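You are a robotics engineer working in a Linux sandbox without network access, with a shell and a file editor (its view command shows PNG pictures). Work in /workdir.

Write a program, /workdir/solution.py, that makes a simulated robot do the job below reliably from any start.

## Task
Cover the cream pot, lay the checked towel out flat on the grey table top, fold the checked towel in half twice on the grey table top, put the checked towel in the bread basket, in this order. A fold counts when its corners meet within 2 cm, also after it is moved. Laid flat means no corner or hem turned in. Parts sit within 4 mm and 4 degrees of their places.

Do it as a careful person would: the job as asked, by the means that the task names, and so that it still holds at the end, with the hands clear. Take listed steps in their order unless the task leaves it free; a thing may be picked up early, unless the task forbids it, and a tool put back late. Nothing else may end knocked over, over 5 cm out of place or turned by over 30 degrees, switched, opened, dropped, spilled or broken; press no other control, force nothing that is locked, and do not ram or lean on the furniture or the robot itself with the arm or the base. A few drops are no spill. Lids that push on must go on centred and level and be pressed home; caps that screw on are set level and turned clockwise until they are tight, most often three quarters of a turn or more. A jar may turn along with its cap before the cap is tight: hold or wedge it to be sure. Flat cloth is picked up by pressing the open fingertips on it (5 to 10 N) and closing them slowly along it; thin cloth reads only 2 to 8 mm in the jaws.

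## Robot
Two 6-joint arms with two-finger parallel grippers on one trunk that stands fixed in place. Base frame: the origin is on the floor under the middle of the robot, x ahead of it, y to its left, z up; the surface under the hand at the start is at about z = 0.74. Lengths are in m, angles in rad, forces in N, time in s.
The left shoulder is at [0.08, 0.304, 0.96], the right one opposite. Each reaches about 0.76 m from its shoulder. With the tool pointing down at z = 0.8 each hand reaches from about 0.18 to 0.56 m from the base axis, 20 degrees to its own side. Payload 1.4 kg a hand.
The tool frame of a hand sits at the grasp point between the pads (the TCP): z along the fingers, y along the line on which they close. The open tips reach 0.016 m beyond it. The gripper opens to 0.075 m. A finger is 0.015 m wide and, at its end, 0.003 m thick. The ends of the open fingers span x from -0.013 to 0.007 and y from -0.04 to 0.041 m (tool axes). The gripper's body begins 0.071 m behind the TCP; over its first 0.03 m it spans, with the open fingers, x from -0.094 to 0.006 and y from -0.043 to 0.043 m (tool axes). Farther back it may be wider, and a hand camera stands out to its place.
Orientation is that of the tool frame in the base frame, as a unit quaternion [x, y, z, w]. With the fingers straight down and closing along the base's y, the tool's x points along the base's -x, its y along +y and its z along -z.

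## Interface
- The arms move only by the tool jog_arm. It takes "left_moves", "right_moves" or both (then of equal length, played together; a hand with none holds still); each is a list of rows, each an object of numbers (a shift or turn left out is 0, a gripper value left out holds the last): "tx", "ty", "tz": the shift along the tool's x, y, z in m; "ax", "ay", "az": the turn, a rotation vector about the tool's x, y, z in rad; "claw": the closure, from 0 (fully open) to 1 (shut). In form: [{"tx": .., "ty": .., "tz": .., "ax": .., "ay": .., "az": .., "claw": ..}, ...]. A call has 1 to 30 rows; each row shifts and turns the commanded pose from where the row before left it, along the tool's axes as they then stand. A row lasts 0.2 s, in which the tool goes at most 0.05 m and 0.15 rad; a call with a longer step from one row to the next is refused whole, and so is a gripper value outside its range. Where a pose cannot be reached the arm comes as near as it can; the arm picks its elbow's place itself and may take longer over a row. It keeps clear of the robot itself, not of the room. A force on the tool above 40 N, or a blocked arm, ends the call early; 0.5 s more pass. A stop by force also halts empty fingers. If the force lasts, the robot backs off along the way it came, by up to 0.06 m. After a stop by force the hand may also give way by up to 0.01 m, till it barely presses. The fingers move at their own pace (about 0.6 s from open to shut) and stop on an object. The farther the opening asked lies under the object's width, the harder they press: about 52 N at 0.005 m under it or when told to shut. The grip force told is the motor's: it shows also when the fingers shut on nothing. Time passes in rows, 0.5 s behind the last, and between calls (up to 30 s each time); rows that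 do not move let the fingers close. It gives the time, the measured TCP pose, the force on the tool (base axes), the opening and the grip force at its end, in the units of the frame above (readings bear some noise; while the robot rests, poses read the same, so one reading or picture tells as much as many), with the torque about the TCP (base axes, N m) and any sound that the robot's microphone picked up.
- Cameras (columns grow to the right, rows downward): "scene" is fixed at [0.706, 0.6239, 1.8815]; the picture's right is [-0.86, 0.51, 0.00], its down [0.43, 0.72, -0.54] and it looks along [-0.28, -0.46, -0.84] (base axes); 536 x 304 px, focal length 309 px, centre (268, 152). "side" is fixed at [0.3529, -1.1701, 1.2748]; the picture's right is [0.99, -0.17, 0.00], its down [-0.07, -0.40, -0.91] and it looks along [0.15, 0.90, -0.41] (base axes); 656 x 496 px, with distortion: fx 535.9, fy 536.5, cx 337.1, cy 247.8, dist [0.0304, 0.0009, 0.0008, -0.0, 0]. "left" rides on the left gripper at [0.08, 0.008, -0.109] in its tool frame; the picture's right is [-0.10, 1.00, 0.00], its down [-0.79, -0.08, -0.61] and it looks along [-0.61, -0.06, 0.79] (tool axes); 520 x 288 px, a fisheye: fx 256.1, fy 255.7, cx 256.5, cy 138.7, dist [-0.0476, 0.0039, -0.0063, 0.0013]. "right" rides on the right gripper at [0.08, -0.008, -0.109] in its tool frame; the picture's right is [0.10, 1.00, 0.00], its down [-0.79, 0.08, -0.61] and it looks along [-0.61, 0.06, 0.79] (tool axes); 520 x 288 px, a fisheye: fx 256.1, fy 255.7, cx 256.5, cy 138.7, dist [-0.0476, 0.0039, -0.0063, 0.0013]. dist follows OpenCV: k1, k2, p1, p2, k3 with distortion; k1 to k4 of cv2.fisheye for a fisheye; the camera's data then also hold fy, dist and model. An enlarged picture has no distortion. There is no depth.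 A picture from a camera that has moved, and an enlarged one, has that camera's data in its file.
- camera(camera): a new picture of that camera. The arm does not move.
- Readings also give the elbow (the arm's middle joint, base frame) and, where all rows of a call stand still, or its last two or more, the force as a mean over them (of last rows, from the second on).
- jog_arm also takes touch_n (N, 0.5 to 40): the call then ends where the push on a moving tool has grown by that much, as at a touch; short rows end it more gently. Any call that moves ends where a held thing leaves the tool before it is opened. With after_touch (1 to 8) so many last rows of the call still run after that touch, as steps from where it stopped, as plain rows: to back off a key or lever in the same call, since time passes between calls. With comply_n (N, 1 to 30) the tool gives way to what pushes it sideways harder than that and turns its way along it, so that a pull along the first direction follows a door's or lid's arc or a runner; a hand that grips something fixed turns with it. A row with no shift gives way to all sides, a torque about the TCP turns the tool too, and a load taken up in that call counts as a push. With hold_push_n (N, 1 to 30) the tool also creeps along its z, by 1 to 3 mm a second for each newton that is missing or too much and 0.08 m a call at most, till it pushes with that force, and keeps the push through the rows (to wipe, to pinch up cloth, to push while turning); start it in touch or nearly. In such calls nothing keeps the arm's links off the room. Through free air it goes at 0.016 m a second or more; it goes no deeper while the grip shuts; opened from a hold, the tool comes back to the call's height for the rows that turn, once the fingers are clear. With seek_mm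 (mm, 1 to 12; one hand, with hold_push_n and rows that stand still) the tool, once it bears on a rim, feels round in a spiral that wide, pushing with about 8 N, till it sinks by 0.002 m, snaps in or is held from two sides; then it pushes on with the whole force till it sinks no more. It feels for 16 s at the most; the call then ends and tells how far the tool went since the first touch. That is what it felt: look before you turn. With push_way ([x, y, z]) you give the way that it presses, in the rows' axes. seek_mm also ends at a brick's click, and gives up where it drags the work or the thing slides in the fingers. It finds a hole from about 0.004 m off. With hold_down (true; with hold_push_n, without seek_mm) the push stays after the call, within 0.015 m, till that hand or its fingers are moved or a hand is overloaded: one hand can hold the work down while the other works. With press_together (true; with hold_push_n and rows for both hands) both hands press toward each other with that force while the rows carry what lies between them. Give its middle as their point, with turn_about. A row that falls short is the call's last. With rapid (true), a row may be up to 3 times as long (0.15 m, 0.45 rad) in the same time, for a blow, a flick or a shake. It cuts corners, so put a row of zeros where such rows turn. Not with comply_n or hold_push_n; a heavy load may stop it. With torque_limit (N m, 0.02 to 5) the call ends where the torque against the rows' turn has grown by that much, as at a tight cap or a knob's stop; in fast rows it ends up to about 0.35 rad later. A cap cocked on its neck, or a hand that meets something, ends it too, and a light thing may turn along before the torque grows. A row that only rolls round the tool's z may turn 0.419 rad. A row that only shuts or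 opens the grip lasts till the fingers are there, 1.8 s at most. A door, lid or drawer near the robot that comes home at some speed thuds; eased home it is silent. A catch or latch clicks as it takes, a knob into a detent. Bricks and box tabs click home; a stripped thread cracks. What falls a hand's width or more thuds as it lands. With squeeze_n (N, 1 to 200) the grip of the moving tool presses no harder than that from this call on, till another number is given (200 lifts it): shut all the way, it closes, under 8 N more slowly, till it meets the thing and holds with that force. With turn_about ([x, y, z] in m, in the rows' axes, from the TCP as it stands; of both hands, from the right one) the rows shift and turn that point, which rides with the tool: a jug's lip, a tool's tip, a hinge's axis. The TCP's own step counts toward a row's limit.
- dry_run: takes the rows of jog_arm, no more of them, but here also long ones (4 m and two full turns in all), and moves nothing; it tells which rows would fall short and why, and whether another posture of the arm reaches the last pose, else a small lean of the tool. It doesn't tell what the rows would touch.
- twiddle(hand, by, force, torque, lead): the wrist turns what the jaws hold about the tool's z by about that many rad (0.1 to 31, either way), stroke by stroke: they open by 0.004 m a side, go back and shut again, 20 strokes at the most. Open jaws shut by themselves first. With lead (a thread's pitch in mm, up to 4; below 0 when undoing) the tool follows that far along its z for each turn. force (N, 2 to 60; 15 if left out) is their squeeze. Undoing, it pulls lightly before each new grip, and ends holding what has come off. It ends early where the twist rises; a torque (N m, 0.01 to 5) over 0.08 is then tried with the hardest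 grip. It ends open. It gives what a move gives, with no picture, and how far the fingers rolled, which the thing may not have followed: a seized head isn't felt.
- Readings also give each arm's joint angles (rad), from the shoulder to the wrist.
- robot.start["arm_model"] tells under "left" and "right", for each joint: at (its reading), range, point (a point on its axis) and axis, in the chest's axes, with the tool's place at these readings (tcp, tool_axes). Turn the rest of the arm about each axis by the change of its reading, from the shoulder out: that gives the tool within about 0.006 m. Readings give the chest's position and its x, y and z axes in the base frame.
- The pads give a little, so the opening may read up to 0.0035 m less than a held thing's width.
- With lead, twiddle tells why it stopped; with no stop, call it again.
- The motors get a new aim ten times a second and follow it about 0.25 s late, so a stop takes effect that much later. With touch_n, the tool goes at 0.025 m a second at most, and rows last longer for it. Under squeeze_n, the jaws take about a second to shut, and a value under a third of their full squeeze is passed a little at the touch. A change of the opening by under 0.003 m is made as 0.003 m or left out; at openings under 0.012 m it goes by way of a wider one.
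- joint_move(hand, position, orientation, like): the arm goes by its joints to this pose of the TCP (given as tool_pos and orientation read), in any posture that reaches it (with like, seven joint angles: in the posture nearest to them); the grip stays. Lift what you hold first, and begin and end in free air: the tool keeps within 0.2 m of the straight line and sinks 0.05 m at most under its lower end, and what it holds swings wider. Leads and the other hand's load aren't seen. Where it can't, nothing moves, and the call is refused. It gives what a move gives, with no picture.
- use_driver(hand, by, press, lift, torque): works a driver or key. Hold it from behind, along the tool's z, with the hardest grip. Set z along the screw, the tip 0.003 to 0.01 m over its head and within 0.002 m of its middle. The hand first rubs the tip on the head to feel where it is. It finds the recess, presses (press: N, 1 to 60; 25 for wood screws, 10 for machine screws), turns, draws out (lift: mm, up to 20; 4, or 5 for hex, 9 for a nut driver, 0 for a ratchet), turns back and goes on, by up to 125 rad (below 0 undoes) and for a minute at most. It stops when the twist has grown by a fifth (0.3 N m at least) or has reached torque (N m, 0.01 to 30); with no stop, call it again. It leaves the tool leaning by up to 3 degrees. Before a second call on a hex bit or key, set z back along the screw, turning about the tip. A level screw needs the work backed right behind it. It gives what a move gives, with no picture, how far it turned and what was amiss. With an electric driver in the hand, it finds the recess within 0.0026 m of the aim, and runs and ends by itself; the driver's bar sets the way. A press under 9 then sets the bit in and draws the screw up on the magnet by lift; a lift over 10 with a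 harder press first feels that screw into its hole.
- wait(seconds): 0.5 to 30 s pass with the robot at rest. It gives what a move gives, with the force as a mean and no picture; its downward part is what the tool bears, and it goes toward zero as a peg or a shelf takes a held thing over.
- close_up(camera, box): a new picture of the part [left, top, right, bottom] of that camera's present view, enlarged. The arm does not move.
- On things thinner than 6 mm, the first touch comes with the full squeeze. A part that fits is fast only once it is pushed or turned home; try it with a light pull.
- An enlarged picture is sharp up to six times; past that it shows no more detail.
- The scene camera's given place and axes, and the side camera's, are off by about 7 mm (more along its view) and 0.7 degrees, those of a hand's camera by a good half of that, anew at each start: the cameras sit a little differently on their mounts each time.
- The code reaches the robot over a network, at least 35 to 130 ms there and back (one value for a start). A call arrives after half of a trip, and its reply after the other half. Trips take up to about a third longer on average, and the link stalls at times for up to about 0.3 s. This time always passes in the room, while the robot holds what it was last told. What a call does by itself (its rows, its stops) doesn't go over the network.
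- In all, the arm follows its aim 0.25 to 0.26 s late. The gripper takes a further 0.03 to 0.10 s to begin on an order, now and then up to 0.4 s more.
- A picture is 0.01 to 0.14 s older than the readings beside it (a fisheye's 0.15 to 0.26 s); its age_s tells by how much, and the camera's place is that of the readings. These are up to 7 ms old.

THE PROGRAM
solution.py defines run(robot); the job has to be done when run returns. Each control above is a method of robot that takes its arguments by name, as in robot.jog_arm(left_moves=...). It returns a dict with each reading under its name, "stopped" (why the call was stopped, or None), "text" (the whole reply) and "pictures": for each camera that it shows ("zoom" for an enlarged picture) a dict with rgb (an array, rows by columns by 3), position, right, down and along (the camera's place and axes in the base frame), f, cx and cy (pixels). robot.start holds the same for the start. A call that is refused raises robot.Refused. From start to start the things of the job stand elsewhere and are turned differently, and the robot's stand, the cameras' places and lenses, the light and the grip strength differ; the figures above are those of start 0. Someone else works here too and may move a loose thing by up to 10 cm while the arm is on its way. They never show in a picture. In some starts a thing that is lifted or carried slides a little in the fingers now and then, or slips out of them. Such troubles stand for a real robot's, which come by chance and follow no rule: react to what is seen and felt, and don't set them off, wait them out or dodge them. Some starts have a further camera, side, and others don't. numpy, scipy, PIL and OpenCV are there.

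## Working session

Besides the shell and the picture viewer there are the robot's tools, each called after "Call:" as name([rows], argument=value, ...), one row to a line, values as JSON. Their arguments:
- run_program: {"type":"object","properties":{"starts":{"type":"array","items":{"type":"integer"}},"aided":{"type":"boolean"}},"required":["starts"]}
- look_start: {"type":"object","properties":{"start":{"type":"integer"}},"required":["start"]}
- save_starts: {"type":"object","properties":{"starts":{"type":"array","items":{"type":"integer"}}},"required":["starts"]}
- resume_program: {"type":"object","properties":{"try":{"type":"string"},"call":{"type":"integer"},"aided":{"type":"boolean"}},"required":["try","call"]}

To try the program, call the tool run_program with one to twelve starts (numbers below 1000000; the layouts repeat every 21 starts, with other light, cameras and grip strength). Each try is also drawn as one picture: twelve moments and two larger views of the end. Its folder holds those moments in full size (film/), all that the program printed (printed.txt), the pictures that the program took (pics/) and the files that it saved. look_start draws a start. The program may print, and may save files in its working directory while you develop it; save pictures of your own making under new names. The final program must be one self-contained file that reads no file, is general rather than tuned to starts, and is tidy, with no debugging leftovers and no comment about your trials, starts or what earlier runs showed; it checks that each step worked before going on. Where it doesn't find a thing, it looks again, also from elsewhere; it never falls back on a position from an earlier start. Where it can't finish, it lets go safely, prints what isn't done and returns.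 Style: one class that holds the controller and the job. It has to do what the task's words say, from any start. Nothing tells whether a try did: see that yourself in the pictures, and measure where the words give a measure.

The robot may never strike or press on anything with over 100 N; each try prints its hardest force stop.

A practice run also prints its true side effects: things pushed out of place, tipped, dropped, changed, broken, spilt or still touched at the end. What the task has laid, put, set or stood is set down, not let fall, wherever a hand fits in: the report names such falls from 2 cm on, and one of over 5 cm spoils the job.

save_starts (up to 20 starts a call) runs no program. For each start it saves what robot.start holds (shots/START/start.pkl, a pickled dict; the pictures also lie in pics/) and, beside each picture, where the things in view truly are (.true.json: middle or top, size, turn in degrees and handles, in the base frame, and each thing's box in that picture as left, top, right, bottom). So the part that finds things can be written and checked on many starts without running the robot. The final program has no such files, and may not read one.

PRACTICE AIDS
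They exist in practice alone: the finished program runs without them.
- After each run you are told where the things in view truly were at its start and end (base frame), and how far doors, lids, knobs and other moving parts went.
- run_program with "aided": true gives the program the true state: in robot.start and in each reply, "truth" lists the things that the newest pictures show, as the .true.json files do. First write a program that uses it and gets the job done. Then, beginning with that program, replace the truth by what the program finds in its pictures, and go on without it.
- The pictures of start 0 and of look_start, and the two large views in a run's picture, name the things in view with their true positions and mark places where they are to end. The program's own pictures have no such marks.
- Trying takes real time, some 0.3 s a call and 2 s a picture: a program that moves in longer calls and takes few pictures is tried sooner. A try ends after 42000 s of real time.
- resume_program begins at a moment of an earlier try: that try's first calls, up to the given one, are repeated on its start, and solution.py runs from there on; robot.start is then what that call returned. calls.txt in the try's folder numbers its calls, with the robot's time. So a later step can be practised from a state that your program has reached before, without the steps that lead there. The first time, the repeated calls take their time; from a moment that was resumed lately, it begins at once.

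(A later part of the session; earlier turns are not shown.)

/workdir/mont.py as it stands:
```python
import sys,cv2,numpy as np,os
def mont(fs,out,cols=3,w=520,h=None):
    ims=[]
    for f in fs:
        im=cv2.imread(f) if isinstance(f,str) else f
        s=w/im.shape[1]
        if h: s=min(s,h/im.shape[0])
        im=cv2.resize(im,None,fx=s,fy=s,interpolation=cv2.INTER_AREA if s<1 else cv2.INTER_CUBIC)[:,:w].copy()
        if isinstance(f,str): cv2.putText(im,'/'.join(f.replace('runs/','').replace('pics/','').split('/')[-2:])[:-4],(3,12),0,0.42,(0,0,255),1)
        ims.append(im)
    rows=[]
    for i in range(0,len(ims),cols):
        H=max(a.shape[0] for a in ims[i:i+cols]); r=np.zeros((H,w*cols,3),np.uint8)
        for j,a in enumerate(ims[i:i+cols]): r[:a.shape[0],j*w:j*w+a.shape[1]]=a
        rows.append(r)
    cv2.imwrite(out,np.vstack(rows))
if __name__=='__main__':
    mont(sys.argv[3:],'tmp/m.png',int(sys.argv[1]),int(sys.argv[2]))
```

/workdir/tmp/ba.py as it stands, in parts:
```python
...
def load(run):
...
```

View /workdir/tmp/m.png

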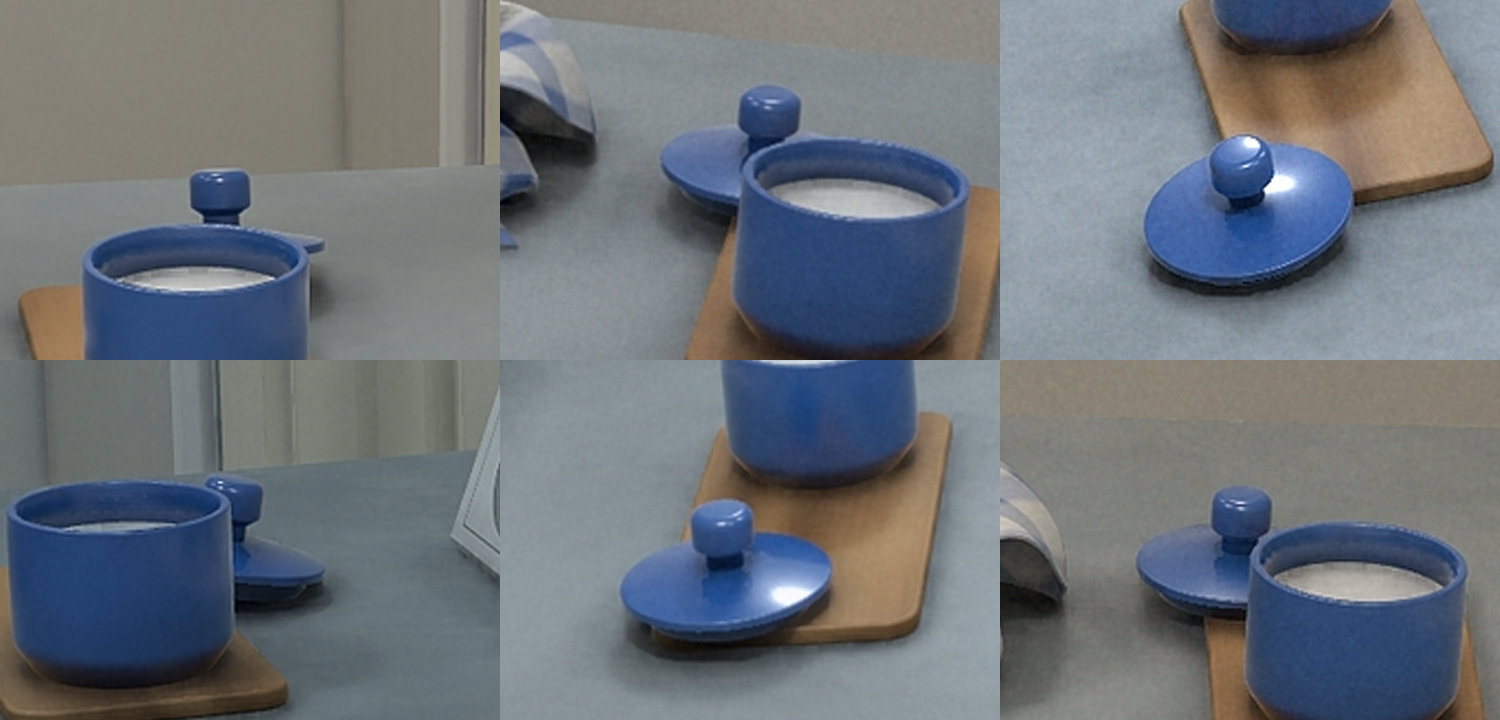

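```bash
cd /workdir; cat > src/00_head.py <<'E'
"""Cover the cream pot, lay the towel out flat, fold it twice and put it in the bread basket.

A place of a hand is five numbers: x, y, z of the grasp point, the heading (the way its camera
faces, seen from above) and the lean of the fingers from straight down toward that heading.
"""
import itertools

import cv2
import numpy as np
from scipy import ndimage
from scipy.optimize import least_squares, minimize
from scipy.spatial.transform import Rotation

HANDS = ("left", "right")
OTHER = {"left": "right", "right": "left"}
SIDE = {"left": 1.0, "right": -1.0}
UP = np.array([0.0, 0.0, 1.0])

# The robot.
SHOULDER = {"left": np.array([0.06, 0.3, 0.96]), "right": np.array([0.06, -0.3, 0.96])}
SHOULDER_OUT, UPPER_ARM, FOREARM, FOREARM_BEND, WRIST = 0.02, 0.264, 0.2522, 0.2402, 0.074
WRIST_TO_TCP = np.array([0.044, 0.0, 0.1663])
JOINT_LOW = np.array([-2.4, -1.4, 0.42, -1.47, -1.4, -2.0])
JOINT_HIGH = np.array([2.4, 2.0, 2.95, 1.47, 1.4, 2.0])
POINTING_DOWN = np.diag([-1.0, 1.0, -1.0])
FULL_OPENING = 0.075
TIP = 0.016
FINGER_PEAKS = np.array([[0.006, -0.0385, 0.016], [0.006, 0.0385, 0.016]])

# The things.
TABLE_Z = 0.74
TOWEL_LONG, TOWEL_SHORT = 0.42, 0.30


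def turn(vector):
    """Rotation matrix of a rotation vector."""
    return cv2.Rodrigues(np.asarray(vector, float))[0]


def turn_between(first, second):
    """Rotation vector, in the axes of the first orientation, that leads to the second."""
    return Rotation.from_matrix(first.T @ second).as_rotvec()


def norm(vectors):
    return np.linalg.norm(vectors, axis=-1)


def unit(vectors):
    return vectors / (norm(vectors)[..., None] + 1e-12)


def bearing(vector):
    return np.arctan2(vector[1], vector[0])


def way(angle):
    return np.array([np.cos(angle), np.sin(angle)])


def wrap(angle):
    return (angle + np.pi) % (2 * np.pi) - np.pi


def at_height(points, z):
    points = np.asarray(points, float)[..., :2]
    return np.concatenate([points, np.full(points.shape[:-1] + (1,), z)], -1)


def tool_pose(hand, joints):
    """Forward kinematics: position and axes of the tool."""
    swing, shoulder, elbow, pitch, sideways, roll = joints
    slopes = np.array([shoulder, shoulder + elbow - FOREARM_BEND, shoulder + elbow + pitch])
    links = np.array([UPPER_ARM, FOREARM, WRIST])
    plane = turn(swing * UP)
    axes = plane @ turn([0, slopes[2], 0]) @ turn([-sideways, 0, 0]) @ turn(roll * UP)
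    wrist = plane @ [SHOULDER_OUT + links @ np.sin(slopes), 0, links @ np.cos(slopes)]
    return SHOULDER[hand] + wrist + axes @ WRIST_TO_TCP, axes


def joint_angles(hand, position, axes):
    """Inverse kinematics; beyond its reach the arm comes out straight."""
    wrist = position - axes @ WRIST_TO_TCP - SHOULDER[hand]
    swing = bearing(wrist)
    local = turn(-swing * UP) @ axes
    slope = np.arctan2(local[0, 2], local[2, 2]) % (2 * np.pi)
    unrolled = np.array([np.cos(slope), 0, -np.sin(slope)]) @ local
    out = np.hypot(*wrist[:2]) - SHOULDER_OUT - WRIST * np.sin(slope)
    high = wrist[2] - WRIST * np.cos(slope)
    bend = np.arccos(np.clip((out**2 + high**2 - UPPER_ARM**2 - FOREARM**2) / (2 * UPPER_ARM * FOREARM), -1, 1))
    shoulder = np.arctan2(out, high) - np.arctan2(FOREARM * np.sin(bend), UPPER_ARM + FOREARM * np.cos(bend))
    elbow = bend + FOREARM_BEND
    return np.array([swing, shoulder, elbow, slope - shoulder - elbow,
                     np.arcsin(np.clip(local[1, 2], -1, 1)), -bearing(unrolled)])


def project(view, points):
    """Pixels at which points of the room appear in a view; points behind it land far outside."""
    x, y, z = np.moveaxis((np.asarray(points, float) - view["position"]) @ view["axes"], -1, 0)
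    if view.get("model") == "fisheye":
        radius = np.hypot(x, y) + 1e-9
        angle = np.minimum(np.arctan2(radius, z), 1.4)
        scale = angle * np.polyval([*view["dist"][::-1], 1], angle**2) / radius
    else:
        scale = 1 / np.maximum(z, 1e-3)
    return np.stack([view["cx"] + view["f"] * x * scale, view["cy"] + view.get("fy", view["f"]) * y * scale], -1) - 0.5


def sight_lines(view, pixels):
    """Unit directions, in the camera's axes, in which pixels look."""
    flat = (np.asarray(pixels, float) + 0.5 - [view["cx"], view["cy"]]) / [view["f"], view.get("fy", view["f"])]
    radius = norm(flat)[..., None]
    angle = np.arctan(radius)
    if view.get("model") == "fisheye":
        for _ in range(8):
            angle = radius / np.polyval([*view["dist"][::-1], 1], angle**2)
    return np.concatenate([unit(flat) * np.sin(angle), np.cos(angle)], -1)


class TowelJob:
    """The controller of both arms and the job that it does with them."""

    def __init__(self, robot):
        self.robot = robot
        self.state = robot.start
        self.joint_error = {hand: np.zeros(6) for hand in HANDS}
        self.base_error = {hand: np.zeros(3) for hand in HANDS}
        self.aimed = {hand: self.reading(hand) for hand in HANDS}
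        self.place = {hand: np.r_[position, bearing(-axes[:, 0]), 0] for hand, (position, axes) in self.aimed.items()}
        self.told_mount, self.mount = {}, {}
        for hand, (position, axes) in self.aimed.items():
            picture = robot.start["pictures"][hand]
            self.told_mount[hand] = self.mount[hand] = (
                (picture["position"] - position) @ axes,
                axes.T @ np.c_[picture["right"], picture["down"], picture["along"]])

E
cat > src/10_motion.py <<'E'
    # ------------------------------------------------------------------ moving the arms

    def reading(self, hand):
        return (np.array(self.state[hand + "_tool_pos"]),
                Rotation.from_quat(self.state[hand + "_orientation"]).as_matrix())

    def opening(self, hand):
        return self.state[hand + "_grip_width"]

    def corrected(self, hand, position, axes, sign=1):
        """The true pose for a reading of the tool or, with sign -1, the reading for a true pose."""
        shift = self.base_error[hand]
        joints = joint_angles(hand, position - shift * (sign < 0), axes)
        moved, axes = tool_pose(hand, joints + sign * self.joint_error[hand])
        return position + moved - tool_pose(hand, joints)[0] + sign * shift, axes

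    def pose(self, hand):
        return self.corrected(hand, *self.reading(hand))

    def in_reach(self, hand, position, axes):
        joints = joint_angles(hand, position - self.base_error[hand], axes) - self.joint_error[hand]
        return bool(np.all(joints > JOINT_LOW) and np.all(joints < JOINT_HIGH))

    def orientation(self, hand, place, slack=2.0):
        """The tool's axes at a place, leaning outward by up to slack more where the reach needs it."""
        axes = turn(place[3] * UP) @ turn([0, -place[4], 0]) @ POINTING_DOWN
        hinge = np.r_[way(bearing(place[:2] - SHOULDER[hand][:2]) - np.pi / 2), 0]
        for extra in np.arange(0, slack + 0.01, 0.025):
            leaning = turn(hinge * extra) @ axes
            if self.in_reach(hand, place[:3], leaning):
                return leaning
        return None

    def move(self, routes, pace=0.048, claw=None, rest=0, **options):
        """Take one or both hands, in step, along lists of places. Tells whether they got there."""
        routes = {hand: np.vstack([self.place[hand], route]) for hand, route in routes.items()}
        legs = np.diff(list(routes.values()), axis=1)
        counts = np.maximum(norm(legs[..., :3]) / pace, norm(legs[..., 3:]) / 0.135).max(0).astype(int) + 1
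        marks = np.concatenate([leg + np.arange(1, count + 1) / count for leg, count in enumerate(counts)])
        paths = {}
        for hand, route in routes.items():
            places = np.array([np.interp(marks, range(len(route)), column) for column in route.T]).T
            turns = [self.orientation(hand, place) for place in places]
            if any(axes is None for axes in turns):
                raise RuntimeError(f"the {hand} hand cannot reach {route[-1, :3].round(2)}")
            paths[hand] = [self.corrected(hand, place[:3], axes, -1) for place, axes in zip(places, turns)]
            paths[hand] += paths[hand][-1:] * rest
        arrived = self.follow(paths, claw, **options)
        for hand, route in routes.items():
            self.place[hand] = route[-1].copy()
            if not arrived:
                self.place[hand][:3] = self.pose(hand)[0]
        return arrived

    def follow(self, paths, claw=None, **options):
        """Send poses, in terms of the readings, as rows; claw is one closure or one for each pose."""
        count = len(next(iter(paths.values())))
        claws = [None] * count if claw is None else np.broadcast_to(claw, count)
        rows = {hand: [] for hand in paths}
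        for index in range(count):
            steps = {hand: (path[index][0] - self.aimed[hand][0], turn_between(self.aimed[hand][1], path[index][1]))
                     for hand, path in paths.items()}
            parts = int(max(max(norm(shift) / 0.0498, norm(spin) / 0.148) for shift, spin in steps.values())) + 1
            for hand, (shift, spin) in steps.items():
                for part in range(parts):
                    step = np.r_[shift @ self.aimed[hand][1] @ turn(spin * part / parts), spin] / parts
                    row = dict(zip(("tx", "ty", "tz", "ax", "ay", "az"), step.round(6).tolist()))
                    rows[hand].append(row if claws[index] is None else {**row, "claw": float(claws[index])})
                self.aimed[hand] = paths[hand][index]
        arrived = True
        for first in range(0, len(rows[hand]), 30):
            self.state = self.robot.jog_arm(**{hand + "_moves": rows[hand][first:first + 30] for hand in rows}, **options)
            if self.state["stopped"] or "out of reach" in self.state["text"]:
                arrived = False
                break
        for hand in paths:
            self.track(hand, trust=0.8 * (arrived and not options))
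        return arrived

    def track(self, hand, trust):
        """Draw the believed command toward the reading: stops and pressing change the command unseen."""
        position, axes = self.reading(hand)
        shift, spin = self.aimed[hand][0] - position, turn_between(axes, self.aimed[hand][1])
        self.aimed[hand] = (position + shift * min(trust, 0.006 / (norm(shift) + 1e-9)),
                            axes @ turn(spin * min(trust, 0.025 / (norm(spin) + 1e-9))))

    def settle(self, hands, within=0.002, tries=3):
        """Make up for the joints' friction till the hands are at their places."""
        for _ in range(tries):
            paths = {}
            for hand in hands:
                place = self.place[hand]
                wanted = self.corrected(hand, place[:3], self.orientation(hand, place), -1)
                position, axes = self.reading(hand)
                if norm(wanted[0] - position) > within:
                    paths[hand] = [(self.aimed[hand][0] + wanted[0] - position,
                                    wanted[1] @ axes.T @ self.aimed[hand][1])] * 2
            if not paths:
                return
            self.follow(paths)

    def shift(self, hands, by, **options):
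        """Move hands by a step in the room, as they are turned."""
        return self.move({hand: [self.place[hand] + np.r_[by, 0, 0]] for hand in hands}, **options)

    def grip(self, hands, width, **options):
        return self.follow({hand: [self.aimed[hand]] for hand in hands}, 1 - width / FULL_OPENING, **options)

E
cat > src/20_camera.py <<'E'
    # ------------------------------------------------------------------ cameras and their calibration

    def view_of(self, camera, picture):
        """A picture with its camera's pose, corrected if the camera rides on a hand."""
        view = dict(picture, camera=camera, axes=np.c_[picture["right"], picture["down"], picture["along"]])
        if camera in HANDS:
            offset, tilt = self.told_mount[camera]
            axes = Rotation.from_matrix(view["axes"] @ tilt.T).as_matrix()
            view.update(reading=(view["position"] - axes @ offset, axes), opening=self.opening(camera))
            self.locate(view)
        return view

    def locate(self, view):
        position, axes = view["tool"] = self.corrected(view["camera"], *view["reading"])
        offset, tilt = self.mount[view["camera"]]
        view.update(position=position + axes @ offset, axes=axes @ tilt)

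    def look(self, camera, box=None):
        if box is None:
            return self.view_of(camera, self.robot.camera(camera=camera)["pictures"][camera])
        return self.view_of(camera, self.robot.close_up(camera=camera, box=box)["pictures"]["zoom"])

    @staticmethod
    def gripper_in(views):
        """What stays dark in all of a hand's views: its own gripper and the rim of the lens."""
        light = np.percentile([view["rgb"].max(2) for view in views], 80, axis=0)
        return light < 0.62 * np.median(light[:90, 130:390])

    @staticmethod
    def finger_peaks(gripper):
        """The two pixels at which the open fingers end."""
        labels = ndimage.label(gripper)[0]
        rows, columns = np.nonzero(labels[:200, 120:400] == np.bincount(labels[gripper]).argmax())
        peaks = []
        for half in (columns < 140, columns >= 140):
            top = half & (rows <= rows[half].min() + 1)
            peaks.append([120 + columns[top].mean(), rows[half].min() - 0.5])
        return np.array(peaks)

    @staticmethod
    def matches(views, grippers):
        """Rows of two views' numbers and their sight lines to one and the same feature."""
        sift = cv2.SIFT_create(900, contrastThreshold=0.015)
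        features = []
        for view in views:
            grey = cv2.resize(cv2.cvtColor(view["rgb"], cv2.COLOR_RGB2GRAY), None, fx=2, fy=2, interpolation=cv2.INTER_CUBIC)
            free = ~ndimage.binary_dilation(grippers[view["camera"]], iterations=5)
            points, marks = sift.detectAndCompute(grey, cv2.resize(free.astype(np.uint8), None, fx=2, fy=2))
            pixels = (np.array([point.pt for point in points]) - 0.75) / 2
            features.append((sight_lines(view, pixels), np.sqrt(marks / marks.sum(1, keepdims=True))))
        rows = []
        for first, second in itertools.combinations(range(len(views)), 2):
            (lines, marks), (other_lines, other_marks) = features[first], features[second]
            unlike = 1 - marks @ other_marks.T
            best, two = unlike.argmin(1), np.partition(unlike, 1, axis=1)
            sure = np.flatnonzero((two[:, 0] < 0.52 * two[:, 1]) & (unlike.argmin(0)[best] == np.arange(len(best))))
            if len(sure) >= 8:
                rows += [np.r_[first, second, lines[k], other_lines[best[k]]] for k in sure[::len(sure) // 60 + 1]]
        return np.array(rows).reshape(-1, 8)

    def calibrate(self, views):
        """Fit the joints' zero errors and the cameras' mounts so that sight lines to a feature meet.

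        Returns the number of features that agree in the end.
        """
        own = {hand: [view for view in views if view["camera"] == hand] for hand in HANDS}
        grippers = {hand: self.gripper_in(own[hand]) for hand in HANDS}
        peaks = {hand: self.finger_peaks(grippers[hand]) for hand in HANDS}
        pairs = self.matches(views, grippers)
        first, second = pairs[:, :2].astype(int).T
        spread = np.r_[0.005, 0.01, 0.01, 0.05, 0.05, 0.05, [0.02] * 3, [0.003] * 3, [0.005] * 3]

        def misses(guess):
            for hand, errors in zip(HANDS, guess.reshape(2, -1) * spread):
                self.joint_error[hand], self.base_error[hand] = errors[:6], errors[6:9]
                self.mount[hand] = self.told_mount[hand][0] + errors[9:12], self.told_mount[hand][1] @ turn(errors[12:])
            for view in views:
                self.locate(view)
            places, axes = (np.array([view[key] for view in views]) for key in ("position", "axes"))
            one = np.einsum("nij,nj->ni", axes[first], pairs[:, 2:5])
            two = np.einsum("nij,nj->ni", axes[second], pairs[:, 5:8])
            base = unit(places[second] - places[first])
            across = np.cross(base, one)
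            return (across * two).sum(1) / np.hypot(norm(across), norm(np.cross(base, two))) * views[0]["f"]

        def cost(guess, scale):
            miss = misses(guess)
            terms = [0.6 * np.sign(miss) * np.sqrt(np.log1p((miss / scale)**2)), guess]
            for hand in HANDS:
                view = own[hand][0]
                seen = project(view, view["tool"][0] + FINGER_PEAKS @ view["tool"][1].T) - peaks[hand]
                drift = np.mean([view["tool"][0] - view["reading"][0] for view in own[hand]], 0)
                terms += [3 * np.tanh(seen.ravel() / 6) * 2, drift / 0.002]
            return np.concatenate(terms)

        guess = np.zeros(2 * len(spread))
        for scale in (8, 2, 0.6):
            guess = least_squares(cost, guess, args=(scale,), max_nfev=7).x
        return int((abs(misses(guess)) < 1).sum())

    def survey(self):
        """Look over the table from several postures with both hands, and calibrate on these views."""
        views = []
        for x, y, z, heading, lean in ((0.30, 0.30, 1.06, -0.2, 0.25), (0.43, 0.17, 1.07, -0.5, 0.6),
                                       (0.43, 0.14, 0.93, 0.1, 0.3), (0.41, 0.33, 0.93, -0.7, 0.3),
                                       (0.29, 0.22, 0.94, -0.3, 0.35), (0.33, 0.22, 0.99, 0.1, 0.0)):
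            self.move({hand: [[x, y * SIDE[hand], z, heading * SIDE[hand], lean]] for hand in HANDS}, claw=0, rest=2)
            views += [self.look(hand) for hand in HANDS]
        self.calibrate(views)
        return views

E
cat > dev.py <<'E'
"""offline helpers"""
import glob,pickle,json,sys,os,types,numpy as np,cv2
from mont import mont
np.set_printoptions(precision=4,suppress=True,linewidth=200)
def source(): return ''.join(open(f).read() for f in sorted(glob.glob('/workdir/src/[0-9]*.py')))
S=types.ModuleType('S'); open('/workdir/tmp/cur.py','w').write(source()); exec(compile(source(),'/workdir/tmp/cur.py','exec'),S.__dict__)
def log(run): return pickle.load(open(f'/workdir/runs/{run}/log.pkl','rb'))
def job(start): return S.TowelJob(types.SimpleNamespace(start=start,Refused=ValueError))
def truth(s):
    th={}
    for f in glob.glob(f'/workdir/shots/{s%21}/pics/*.true.json')+glob.glob(f'/workdir/shots/{s%21+21}/pics/*.true.json'):
        for t in json.load(open(f))['things']: th[t['name']]=t
    return th
def rect(c,size,yaw,z):
    a=np.radians(yaw); R=np.array([[np.cos(a),-np.sin(a)],[np.sin(a),np.cos(a)]])
    C=np.array([[-1,-1],[1,-1],[1,1],[-1,1],[-1,-1]])*np.array(size[:2])/2@R.T+c[:2]
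    P=np.vstack([np.linspace(C[i],C[i+1],40) for i in range(4)]); return np.c_[P,np.full(len(P),z)]
def draw(v,pts=(),k=1,col=(0,0,255),r=1,im=None):
    if im is None: im=cv2.resize(v['rgb'][...,::-1],None,fx=k,fy=k,interpolation=cv2.INTER_CUBIC).copy()
    for P in pts:
        for u in S.project(v,np.reshape(P,(-1,3))):
            if abs(u).max()<1e4: cv2.circle(im,(int((u[0]+.5)*k),int((u[1]+.5)*k)),r,col,-1)
    return im
def outlines(th):
    a=np.linspace(0,6.3,40); c=th['sour cream pot']['centre']; T=th['grey table top']; B=th['basket']; Sb=th['serving board']
    return np.c_[c[0]+.037*np.cos(a),c[1]+.037*np.sin(a),a*0+.803],rect(T['top'],T['size'],T['yaw'],.74),rect(B['top'],[.235,.305],B['yaw']+90,.785),rect(Sb['centre'],Sb['size'],Sb['yaw'],.748)
E
cat > tmp/t_cal.py <<'E'
from dev import *
import time
ims=[]
for s in (0,1,2,4,6,10):
    L=log(f'006_start{s}'); th=truth(s)
    for sub in (range(12),(0,2,3,8,9,10)):
        J=job(L[0][2]); V=[]
        for n,k,r in L:
            if 'time_s' in r: J.state=r
            if n=='camera': V.append(J.view_of(k['camera'],r['pictures'][k['camera']]))
        W=[V[2*i+j] for i in sub for j in (0,1)]
        t=time.time(); n=J.calibrate(W)
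        print(s,n,'%.1fs'%(time.time()-t))
        for h in S.HANDS:
            own=[v for v in W if v['camera']==h]; v=own[0]
            print('   ',np.degrees(J.joint_error[h]).round(1),(J.base_error[h]*1000).round(1),'mount',((J.mount[h][0]-J.told_mount[h][0])*1000).round(1),'drift',(np.mean([v['tool'][0]-v['reading'][0] for v in own],0)*1000).round(1),(S.project(v,v['tool'][0]+S.FINGER_PEAKS@v['tool'][1].T)-J.finger_peaks(J.gripper_in(own))).ravel().round(1))
    for v in V: J.locate(v)
    ims+=[draw(V[i],outlines(th),2) for i in (4,5)]
mont(ims,'tmp/m.png',3,600)
E
export OMP_NUM_THREADS=1; python3 tmp/t_cal.py
```

```text
0 3993 12.4s
    [ 0.3  0.7  0.4 -5.4 -1.9 -1.2] [-18.5   7.1   4.6] mount [ 2.6  0.2 -5.8] drift [ 1.1  1.1 -0.1] [ 2.7 -0.1 -3.7  0.8]
    [-0.1  0.9 -0.7 -0.4 -1.2 -1.6] [-5.8  3.3  1.5] mount [-1.2  2.8  5.5] drift [-0.9 -1.2  0.1] [ 0.7 -0.1 -5.6 -0.3]
0 1373 3.9s
    [ 0.3  1.1 -0.2 -5.8 -2.  -1.4] [-22.2   8.2   3.7] mount [ 2.5 -1.3 -8.3] drift [1.1 0.7 1.4] [ 5.  -0.7 -3.   0.1]
    [-0.1  1.1 -1.2 -0.6 -1.6 -1.7] [-9.1  4.8 -1. ] mount [-1.2  2.6  4. ] drift [-0.8 -0.8 -1.4] [ 0.7  0.  -7.4 -0.8]
1 2695 7.2s
    [ 0.2  1.3  0.   3.4 -2.7 -6.2] [14.  11.2  2. ] mount [ 1.3 -5.2 -0.2] drift [-0.2  1.4 -3.3] [ 5.6 -1.2 -3.  -1. ]
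    [-0.2  0.8  0.3 -3.1 -1.6  2.2] [-10.9   1.6   8.7] mount [ 2.6  1.2 -1.2] drift [ 0.2 -1.6  3.2] [ 1.3  0.5 -6.4  0.1]
1 940 3.9s
    [ 0.1  1.5  0.6  2.6 -2.2 -6.3] [12.8  8.7  9.7] mount [ 0.6 -2.8  1.2] drift [-0.6 -0.1 -2.3] [ 2.9 -0.3 -4.6  1.2]
    [-0.1  0.8  0.3 -3.4 -2.   2.3] [-12.9   3.6   6.1] mount [ 2.6  1.1 -2.6] drift [0.6 0.  2.2] [ 0.8  0.2 -7.9 -0.5]
2 4049 8.6s
    [ 0.5  1.7  0.1  2.  -1.6  2. ] [8.9 0.2 7.7] mount [ 7.   2.4 -8.9] drift [ 0.1  0.2 -0.6] [ 4.  -1.9 -2.9 -1.2]
    [-0.5  1.4 -0.1 -0.3  0.7 -0.3] [-1.8  0.2  7.3] mount [ 3.9 -1.4 -7.7] drift [-0.2 -0.2  0.5] [ 1.8  1.  -4.8  0.4]
2 1181 3.4s
    [ 0.5  1.4  0.4  1.6 -1.4  2. ] [ 7.1 -1.9 10.7] mount [ 7.1  2.9 -9. ] drift [-0.1 -0.8 -0.1] [ 4.2 -0.3 -2.6  0.7]
    [-0.5  1.2 -0.1 -0.4  0.1 -0.2] [-2.8  3.2  6.3] mount [ 3.3 -2.  -8.6] drift [ 0.1  0.7 -0.1] [ 1.5  0.3 -5.2  0.2]
4 3377 8.1s
    [-0.1  0.9 -0.4  2.5  2.7 -2. ] [ 7.5 -6.6 -1.1] mount [ 7.8 -1.6 -7.9] drift [-0.3 -0.4 -3.5] [ 5.4 -1.4 -2.1 -0.7]
    [ 0.1  0.8  0.4 -4.1 -0.5 -0.1] [-14.2   0.5   9.2] mount [ 6.4  2.8 -4.3] drift [0.4 0.5 3.5] [ 1.9  0.6 -4.5 -0.2]
4 1147 3.5s
    [-0.1  1.1  0.2  2.   2.9 -1.7] [ 6.6 -7.1  4.1] mount [ 7.2  0.2 -5.1] drift [-0.8  0.4 -3.3] [ 2.  -0.4 -3.2  0.5]
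    [-0.   0.8  0.6 -4.5 -0.7 -0.1] [-15.5   0.1   7.7] mount [ 6.2  2.5 -5.2] drift [ 0.9 -0.3  3.2] [ 1.9  0.5 -5.1 -0.5]
6 3601 9.1s
    [-0.2  1.1  0.1  0.   3.4 -2.7] [-1.2 -4.1  7.6] mount [ 2.6 -2.9 -4.9] drift [-1.4  2.5  1.9] [ 5.1 -1.9 -2.7 -1.3]
    [-0.   0.9  0.1  4.2  0.9  3. ] [18.7 -5.3  1.8] mount [ 3.8  0.8 -4.4] drift [ 1.2 -2.4 -2. ] [ 0.7  0.1 -6.6 -1.4]
6 1089 4.9s
    [-0.2  0.9  0.4 -0.6  3.7 -2.9] [-3.5 -6.5  8.3] mount [ 2.7 -2.9 -4.8] drift [-1.4  0.7  1.9] [ 5.6 -0.4 -2.4  0.3]
    [-0.1  1.   0.2  4.1  0.3  3.2] [17.9 -1.5  5.6] mount [ 3.6 -0.2 -3.3] drift [ 1.2 -0.6 -2.1] [ 0.2  1.4 -6.2 -0.5]
10 4316 7.7s
    [ 0.8  0.9  0.4 -2.3 -3.5  0.5] [-5.9  7.   3.3] mount [-0.1 -1.9  1.9] drift [ 0.9  1.5 -3. ] [ 5.7 -1.1 -2.7  0.6]
    [-0.7  1.   0.2 -3.7  1.8  0.4] [-14.2  -4.    9.1] mount [ 2.3  2.7 -2.2] drift [-0.7 -1.5  2.9] [ 1.1  1.3 -6.5  0.1]
10 1358 3.7s
    [ 0.7  0.8  0.9 -2.8 -3.1  0.4] [-7.4  5.   6.6] mount [ 0.6 -2.   1. ] drift [ 0.2  0.2 -1.4] [ 7.5 -0.7 -1.8  1.4]
    [-0.7  0.9  0.2 -4.2  1.4  0.5] [-16.   -1.8   5.1] mount [ 2.4  3.  -5.1] drift [ 0.  -0.2  1.2] [ 0.5  0.9 -9.3 -0.8]
```

```bash
cd /workdir; cat > tmp/t_peak.py <<'E'
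from dev import *
o=[]
for s in (0,1,2,4,6,10):
    L=log(f'006_start{s}'); J=job(L[0][2]); V=[]
    for n,k,r in L:
        if n=='camera': V.append(J.view_of(k['camera'],r['pictures'][k['camera']]))
    for h in S.HANDS:
        own=[v for v in V if v['camera']==h]; pk=J.finger_peaks(J.gripper_in(own)); c,A=J.told_mount[h]
        d=S.sight_lines(own[0],pk)@A.T; P=c+d*((0.016-c[2])/d[:,2:]); o.append(P.ravel()*1000); print(s,h,o[-1].round(1),own[0]['f'],own[0]['cx'],own[0]['cy'],own[0]['rgb'].shape,c)
print(np.mean(o,0),np.std(o,0))
E
python3 tmp/t_peak.py
```

```text
0 left [  9.  -36.7  16.    8.9  40.2  16. ] 256.1 256.5 138.7 (288, 520, 3) [ 0.0801  0.0084 -0.109 ]
0 right [  4.8 -43.   16.    4.5  41.4  16. ] 256.1 256.5 138.7 (288, 520, 3) [ 0.0797 -0.0075 -0.1093]
1 left [  6.2 -37.1  16.    6.1  44.7  16. ] 256.1 256.5 138.7 (288, 520, 3) [ 0.0805  0.0074 -0.1091]
1 right [  4.9 -40.4  16.    5.1  40.4  16. ] 256.1 256.5 138.7 (288, 520, 3) [ 0.0808 -0.0072 -0.1093]
2 left [  5.3 -39.9  16.    5.4  36.   16. ] 256.1 256.5 138.7 (288, 520, 3) [ 0.0803  0.0079 -0.1094]
2 right [  7.6 -36.1  16.    7.5  40.2  16. ] 256.1 256.5 138.7 (288, 520, 3) [ 0.0802 -0.0075 -0.1092]
4 left [  1.9 -37.8  16.    2.   39.6  16. ] 256.1 256.5 138.7 (288, 520, 3) [ 0.0797  0.0083 -0.1093]
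4 right [  2.6 -41.6  16.    2.4  36.9  16. ] 256.1 256.5 138.7 (288, 520, 3) [ 0.0798 -0.0084 -0.1092]
6 left [  6.5 -35.1  16.    5.9  43.8  16. ] 256.1 256.5 138.7 (288, 520, 3) [ 0.0805  0.0077 -0.1091]
6 right [  6.6 -37.9  16.    5.5  40.8  16. ] 256.1 256.5 138.7 (288, 520, 3) [ 0.0802 -0.0072 -0.1092]
10 left [  5.2 -40.6  16.    6.1  42.7  16. ] 256.1 256.5 138.7 (288, 520, 3) [ 0.0806  0.0076 -0.1092]
10 right [  6.1 -41.8  16.    5.6  38.3  16. ] 256.1 256.5 138.7 (288, 520, 3) [ 0.0806 -0.0077 -0.109 ]
[  5.5699 -39.0071  16.       5.4296  40.426   16.    ] [1.8785 2.4241 0.     1.8282 2.4642 0.    ]
```

View /workdir/tmp/m.png

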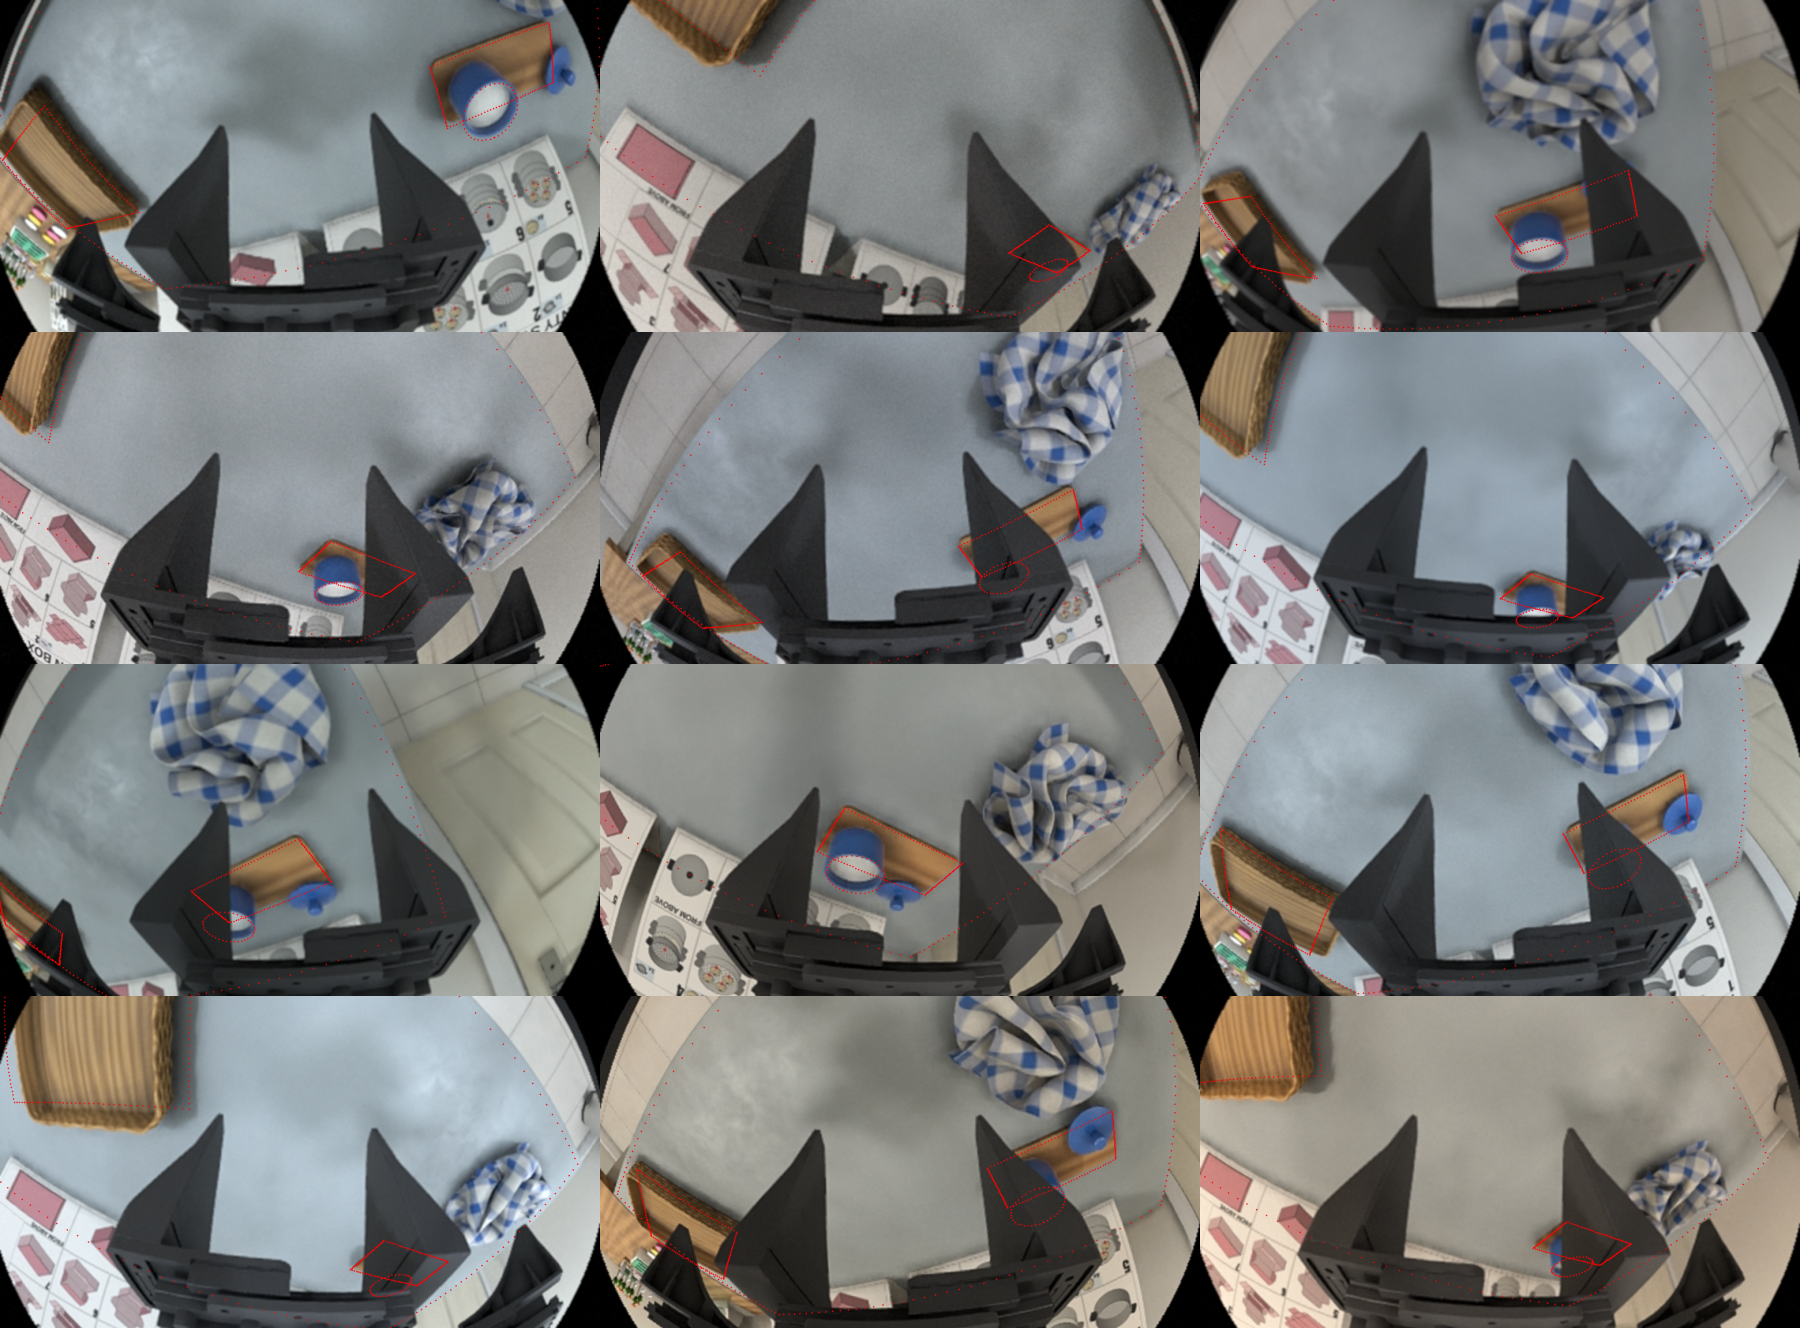

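```bash
cd /workdir
sed -i 's/FINGER_PEAKS = .*/FINGER_PEAKS = np.array([[0.0055, -0.0397, 0.016], [0.0055, 0.0397, 0.016]])/' src/00_head.py
cat > src/devtail.py <<'E'

# ======== development harness
import pickle, sys, time, traceback
np.set_printoptions(precision=3, suppress=True, linewidth=200)
class Logged:
    def __init__(s, robot):
        s._r = robot; s.start = robot.start; s.Refused = robot.Refused; s.log = [('start', {}, robot.start)]; s.th = {}; s.t0 = time.time(); s.t = 0
        s.note(robot.start)
    def note(s, r):
        for t in r.get('truth', []): s.th[t['name']] = t
        s.t = r.get('time_s', s.t)
    def __getattr__(s, n):
        def f(**k):
            r = getattr(s._r, n)(**k); s.log.append((n, k, r)); s.note(r)
            odd = [q + ': ' + str(v)[:150] for q, v in r.items() if 'reach' in q or q == 'stopped' and v or 'sound' in q or 'heard' in q]
            if odd: s.say('!!', *odd)
            return r
        return f
    def say(s, *a): print('[%d %.0fs %.0fr]' % (len(s.log) - 1, s.t, time.time() - s.t0), *a, flush=True)
    def towel(s, tag=''):
        t = s.th.get('checked towel')
        if t: s.say(tag, 'towel', np.array(t['own_corners']).tolist(), t['lies_open'], t['top_z']); return np.array(t['own_corners'])
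def dev_zoom(J, cam, P, rad):
    if cam not in J.robot.start.get('pictures', {}): v = J.look(cam)
    else: v = J.view_of(cam, J.robot.start['pictures'][cam])
    H, W = v['rgb'].shape[:2]; u = project(v, P); d = rad * v['f'] / norm(np.array(P) - v['position']); u = np.clip(u, 5, [W - 5, H - 5])
    return J.look(cam, [int(max(0, u[0] - d)), int(max(0, u[1] - d)), int(min(W, u[0] + d)), int(min(H, u[1] + d))])
def run(robot):
    out = sys.stdout; sys.stdout = open('out.txt', 'w'); R = Logged(robot)
    try: experiment(R)
    except Exception: traceback.print_exc(file=sys.stdout); print(traceback.format_exc()[-400:], file=out)
    finally: R.say('end'); sys.stdout.close(); sys.stdout = out; pickle.dump(R.log, open('log.pkl', 'wb'))
E
cat > build.sh <<'E'
#!/bin/bash
cd /workdir; cat src/[0-9]*.py src/devtail.py "$@" > solution.py; python3 -m py_compile solution.py; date
E
chmod +x build.sh
cat > tmp/e1.py <<'E'
def pinch(J,places,var,width=0.055):
    R=J.robot; hs=list(places)
    J.move({h:[np.r_[p[:2],max(0.85,J.place[h][2]-0.1),p[2:]],np.r_[p[:2],TABLE_Z+TIP+0.03,p[2:]]] for h,p in places.items()},claw=1-width/0.075)
    J.settle(hs,0.003,1)
    for h in hs: J.look(h,[130,0,390,200])
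    J.shift(hs,[0,0,-0.038],pace=0.012); t0=R.t
    a=[(J.pose(h)[0],J.state[h+'_force']) for h in hs]
    c0=1-width/0.075
    if var==0: J.follow({h:[J.aimed[h]]*3 for h in hs},[c0,c0,1],hold_push_n=7)
    elif var==1: J.follow({h:[J.aimed[h]]*5 for h in hs},[c0,c0,c0*.5+.5,c0*.2+.8,1],hold_push_n=7)
    else:
        J.follow({h:[(J.aimed[h][0]-UP*0.001*min(i+1,4)+[0.0006*(i%2),0,0],J.aimed[h][1]) for i in range(12)] for h in hs},np.r_[c0,c0,np.linspace(c0,1,8),1,1])
    R.say('pinch var',var,'%.1fs'%(R.t-t0),a,[(J.pose(h)[0],J.state[h+'_force'],J.opening(h),J.state[h+'_grip_force']) for h in hs])
    J.shift(hs,[0,0,0.07],pace=0.02)
    for h in hs: J.look(h,[130,0,390,200])
    R.say('lifted',[(J.pose(h)[0],J.opening(h),J.state[h+'_grip_force']) for h in hs]); R.towel()
    return all(J.opening(h)>0.0016 for h in hs)
def corner_place(J,h,c,toward,inset=0.022):
    u=unit(toward[:2]-c[:2]); p=c[:2]+u*inset; az=bearing(p-SHOULDER[h][:2]); best=None
    for d in np.arange(-3.14,3.15,0.1):
        hd=az+wrap(bearing(u)+d-az)
        for lean in np.arange(0,0.6,0.05):
            if all(J.orientation(h,np.r_[p,z,hd,lean],0) is not None for z in (0.745,0.8)) and p[0]-0.1*np.cos(hd)-0.11*np.sin(lean)*np.cos(hd)>0.16:
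                c_=min(abs(d),np.pi-abs(d)+0.2)+lean*0.7+0.1*abs(hd-az)
                if best is None or c_<best[0]: best=(c_,np.r_[p,hd,lean])
                break
    J.robot.say('place',h,best[1],'u',bearing(u))
    return best[1]
def park(J,h): J.move({h:[J.place[h]+[0,0,0.06,0,0],[0.3,0.38*SIDE[h],1.0,-0.2*SIDE[h],0.1]]},claw=0)
def experiment(R):
    J=TowelJob(R); J.survey(); th=R.th
    T=np.array(th['grey table top']['top']); c=np.array(th['checked towel']['centre']); var=int(round(c[0]*1000))%3
    X=T[0]-0.17; Y=(T[1]+0.2)*0.6
    def shot(z=0.78):
        dev_zoom(J,'scene',[X,Y,z],0.36); return R.towel()
    J.move({'left':[[c[0],c[1],0.88,0,0]]*1+[[c[0],c[1],0.775,0,0]],'right':[[0.3,-0.38,1.0,0.2,0.1]]*2})
    J.grip(['left'],0)
    J.move({'left':[[c[0],c[1],0.95,0,0],[X,Y-0.12,1.17,-0.6,0.3]]},rest=3); R.towel('hang1')
    J.move({'left':[[X,Y-0.10,1.10,-0.6,0.3],[X,Y+0.27,0.82,-0.3,0]]},pace=0.035); C=shot()
    k=np.argmin(C[:,1]+2*C[:,2])
    if not pinch(J,{'right':corner_place(J,'right',C[k],np.array(th['checked towel']['centre']))},var): return
    J.grip(['left'],0.075); park(J,'left')
    J.move({'right':[[X,J.place['right'][1],1.0,0.8,0.3],[X,Y+0.13,1.29,0.8,0.9]]},rest=3); R.towel('hang2'); dev_zoom(J,'side',[X,Y+0.13,1.0],0.3)
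    J.move({'right':[[X,Y+0.10,1.23,0.8,0.9],[X,Y-0.22,1.05,0.5,0.4]]},pace=0.035); C=shot()
    k2=(k+2)%4
    if not pinch(J,{'left':corner_place(J,'left',C[k2],J.place['right'][:2])},var): return
    Y=np.clip(0,T[1]+0.15,T[1]+0.33); D=0.235
    J.move({h:[[T[0]-0.05,Y+D*SIDE[h],1.03,-0.6*SIDE[h],0.3]] for h in HANDS},rest=3,pace=0.035); R.towel('diag'); R.say([(J.state[h+'_force'],J.opening(h)) for h in HANDS])
    dev_zoom(J,'side',[X+0.1,Y,0.9],0.35); dev_zoom(J,'scene',[X+0.1,Y,0.9],0.35)
    J.move({h:[[T[0]-0.05,Y+D*SIDE[h],0.99,-0.6*SIDE[h],0.3],[T[0]-0.31,Y+D*SIDE[h],0.78,-0.9*SIDE[h],0.0]] for h in HANDS},pace=0.03); C=shot()
    for h in HANDS: J.look(h)
    far=max(((k+1)%4,(k+3)%4),key=lambda i:norm(C[i]-C[k2]))
    J.grip(['right'],0.075); J.shift(['right'],[0,0,0.12]); J.look('right'); C=shot()
    mid=(C[k]+C[k2])/2; b=C[far]+unit(C[k]-C[far])+unit(C[k2]-C[far])
    if not pinch(J,{'right':corner_place(J,'right',C[far],b)},var): return
    D=0.195
    J.move({h:[[T[0]-0.12,Y+D*SIDE[h],1.0,-0.6*SIDE[h],0.3],[T[0]-0.04,Y+D*SIDE[h],1.09,-0.6*SIDE[h],0.3]] for h in HANDS},rest=3,pace=0.035); R.towel('edge'); R.say([(J.state[h+'_force'],J.opening(h)) for h in HANDS])
    dev_zoom(J,'side',[X+0.1,Y,0.9],0.35); dev_zoom(J,'scene',[X+0.1,Y,0.9],0.35)
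    J.move({h:[[T[0]-0.04,Y+D*SIDE[h],1.05,-0.6*SIDE[h],0.3],[T[0]-0.28,Y+D*SIDE[h],0.80,-0.9*SIDE[h],0.0],[T[0]-0.315,Y+D*SIDE[h],0.768,-0.9*SIDE[h],0.0]] for h in HANDS},pace=0.03); C=shot()
    J.grip(HANDS,0.04); J.move({h:[J.place[h]+[0,0,0.08,0,0],[0.3,Y+0.2*SIDE[h],1.03,-0.2*SIDE[h],0.1]] for h in HANDS},rest=2); C=shot()
    for h in HANDS: J.look(h); J.look(h,[100,0,420,200])
E
./build.sh tmp/e1.py
```

```text
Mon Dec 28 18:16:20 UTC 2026
```

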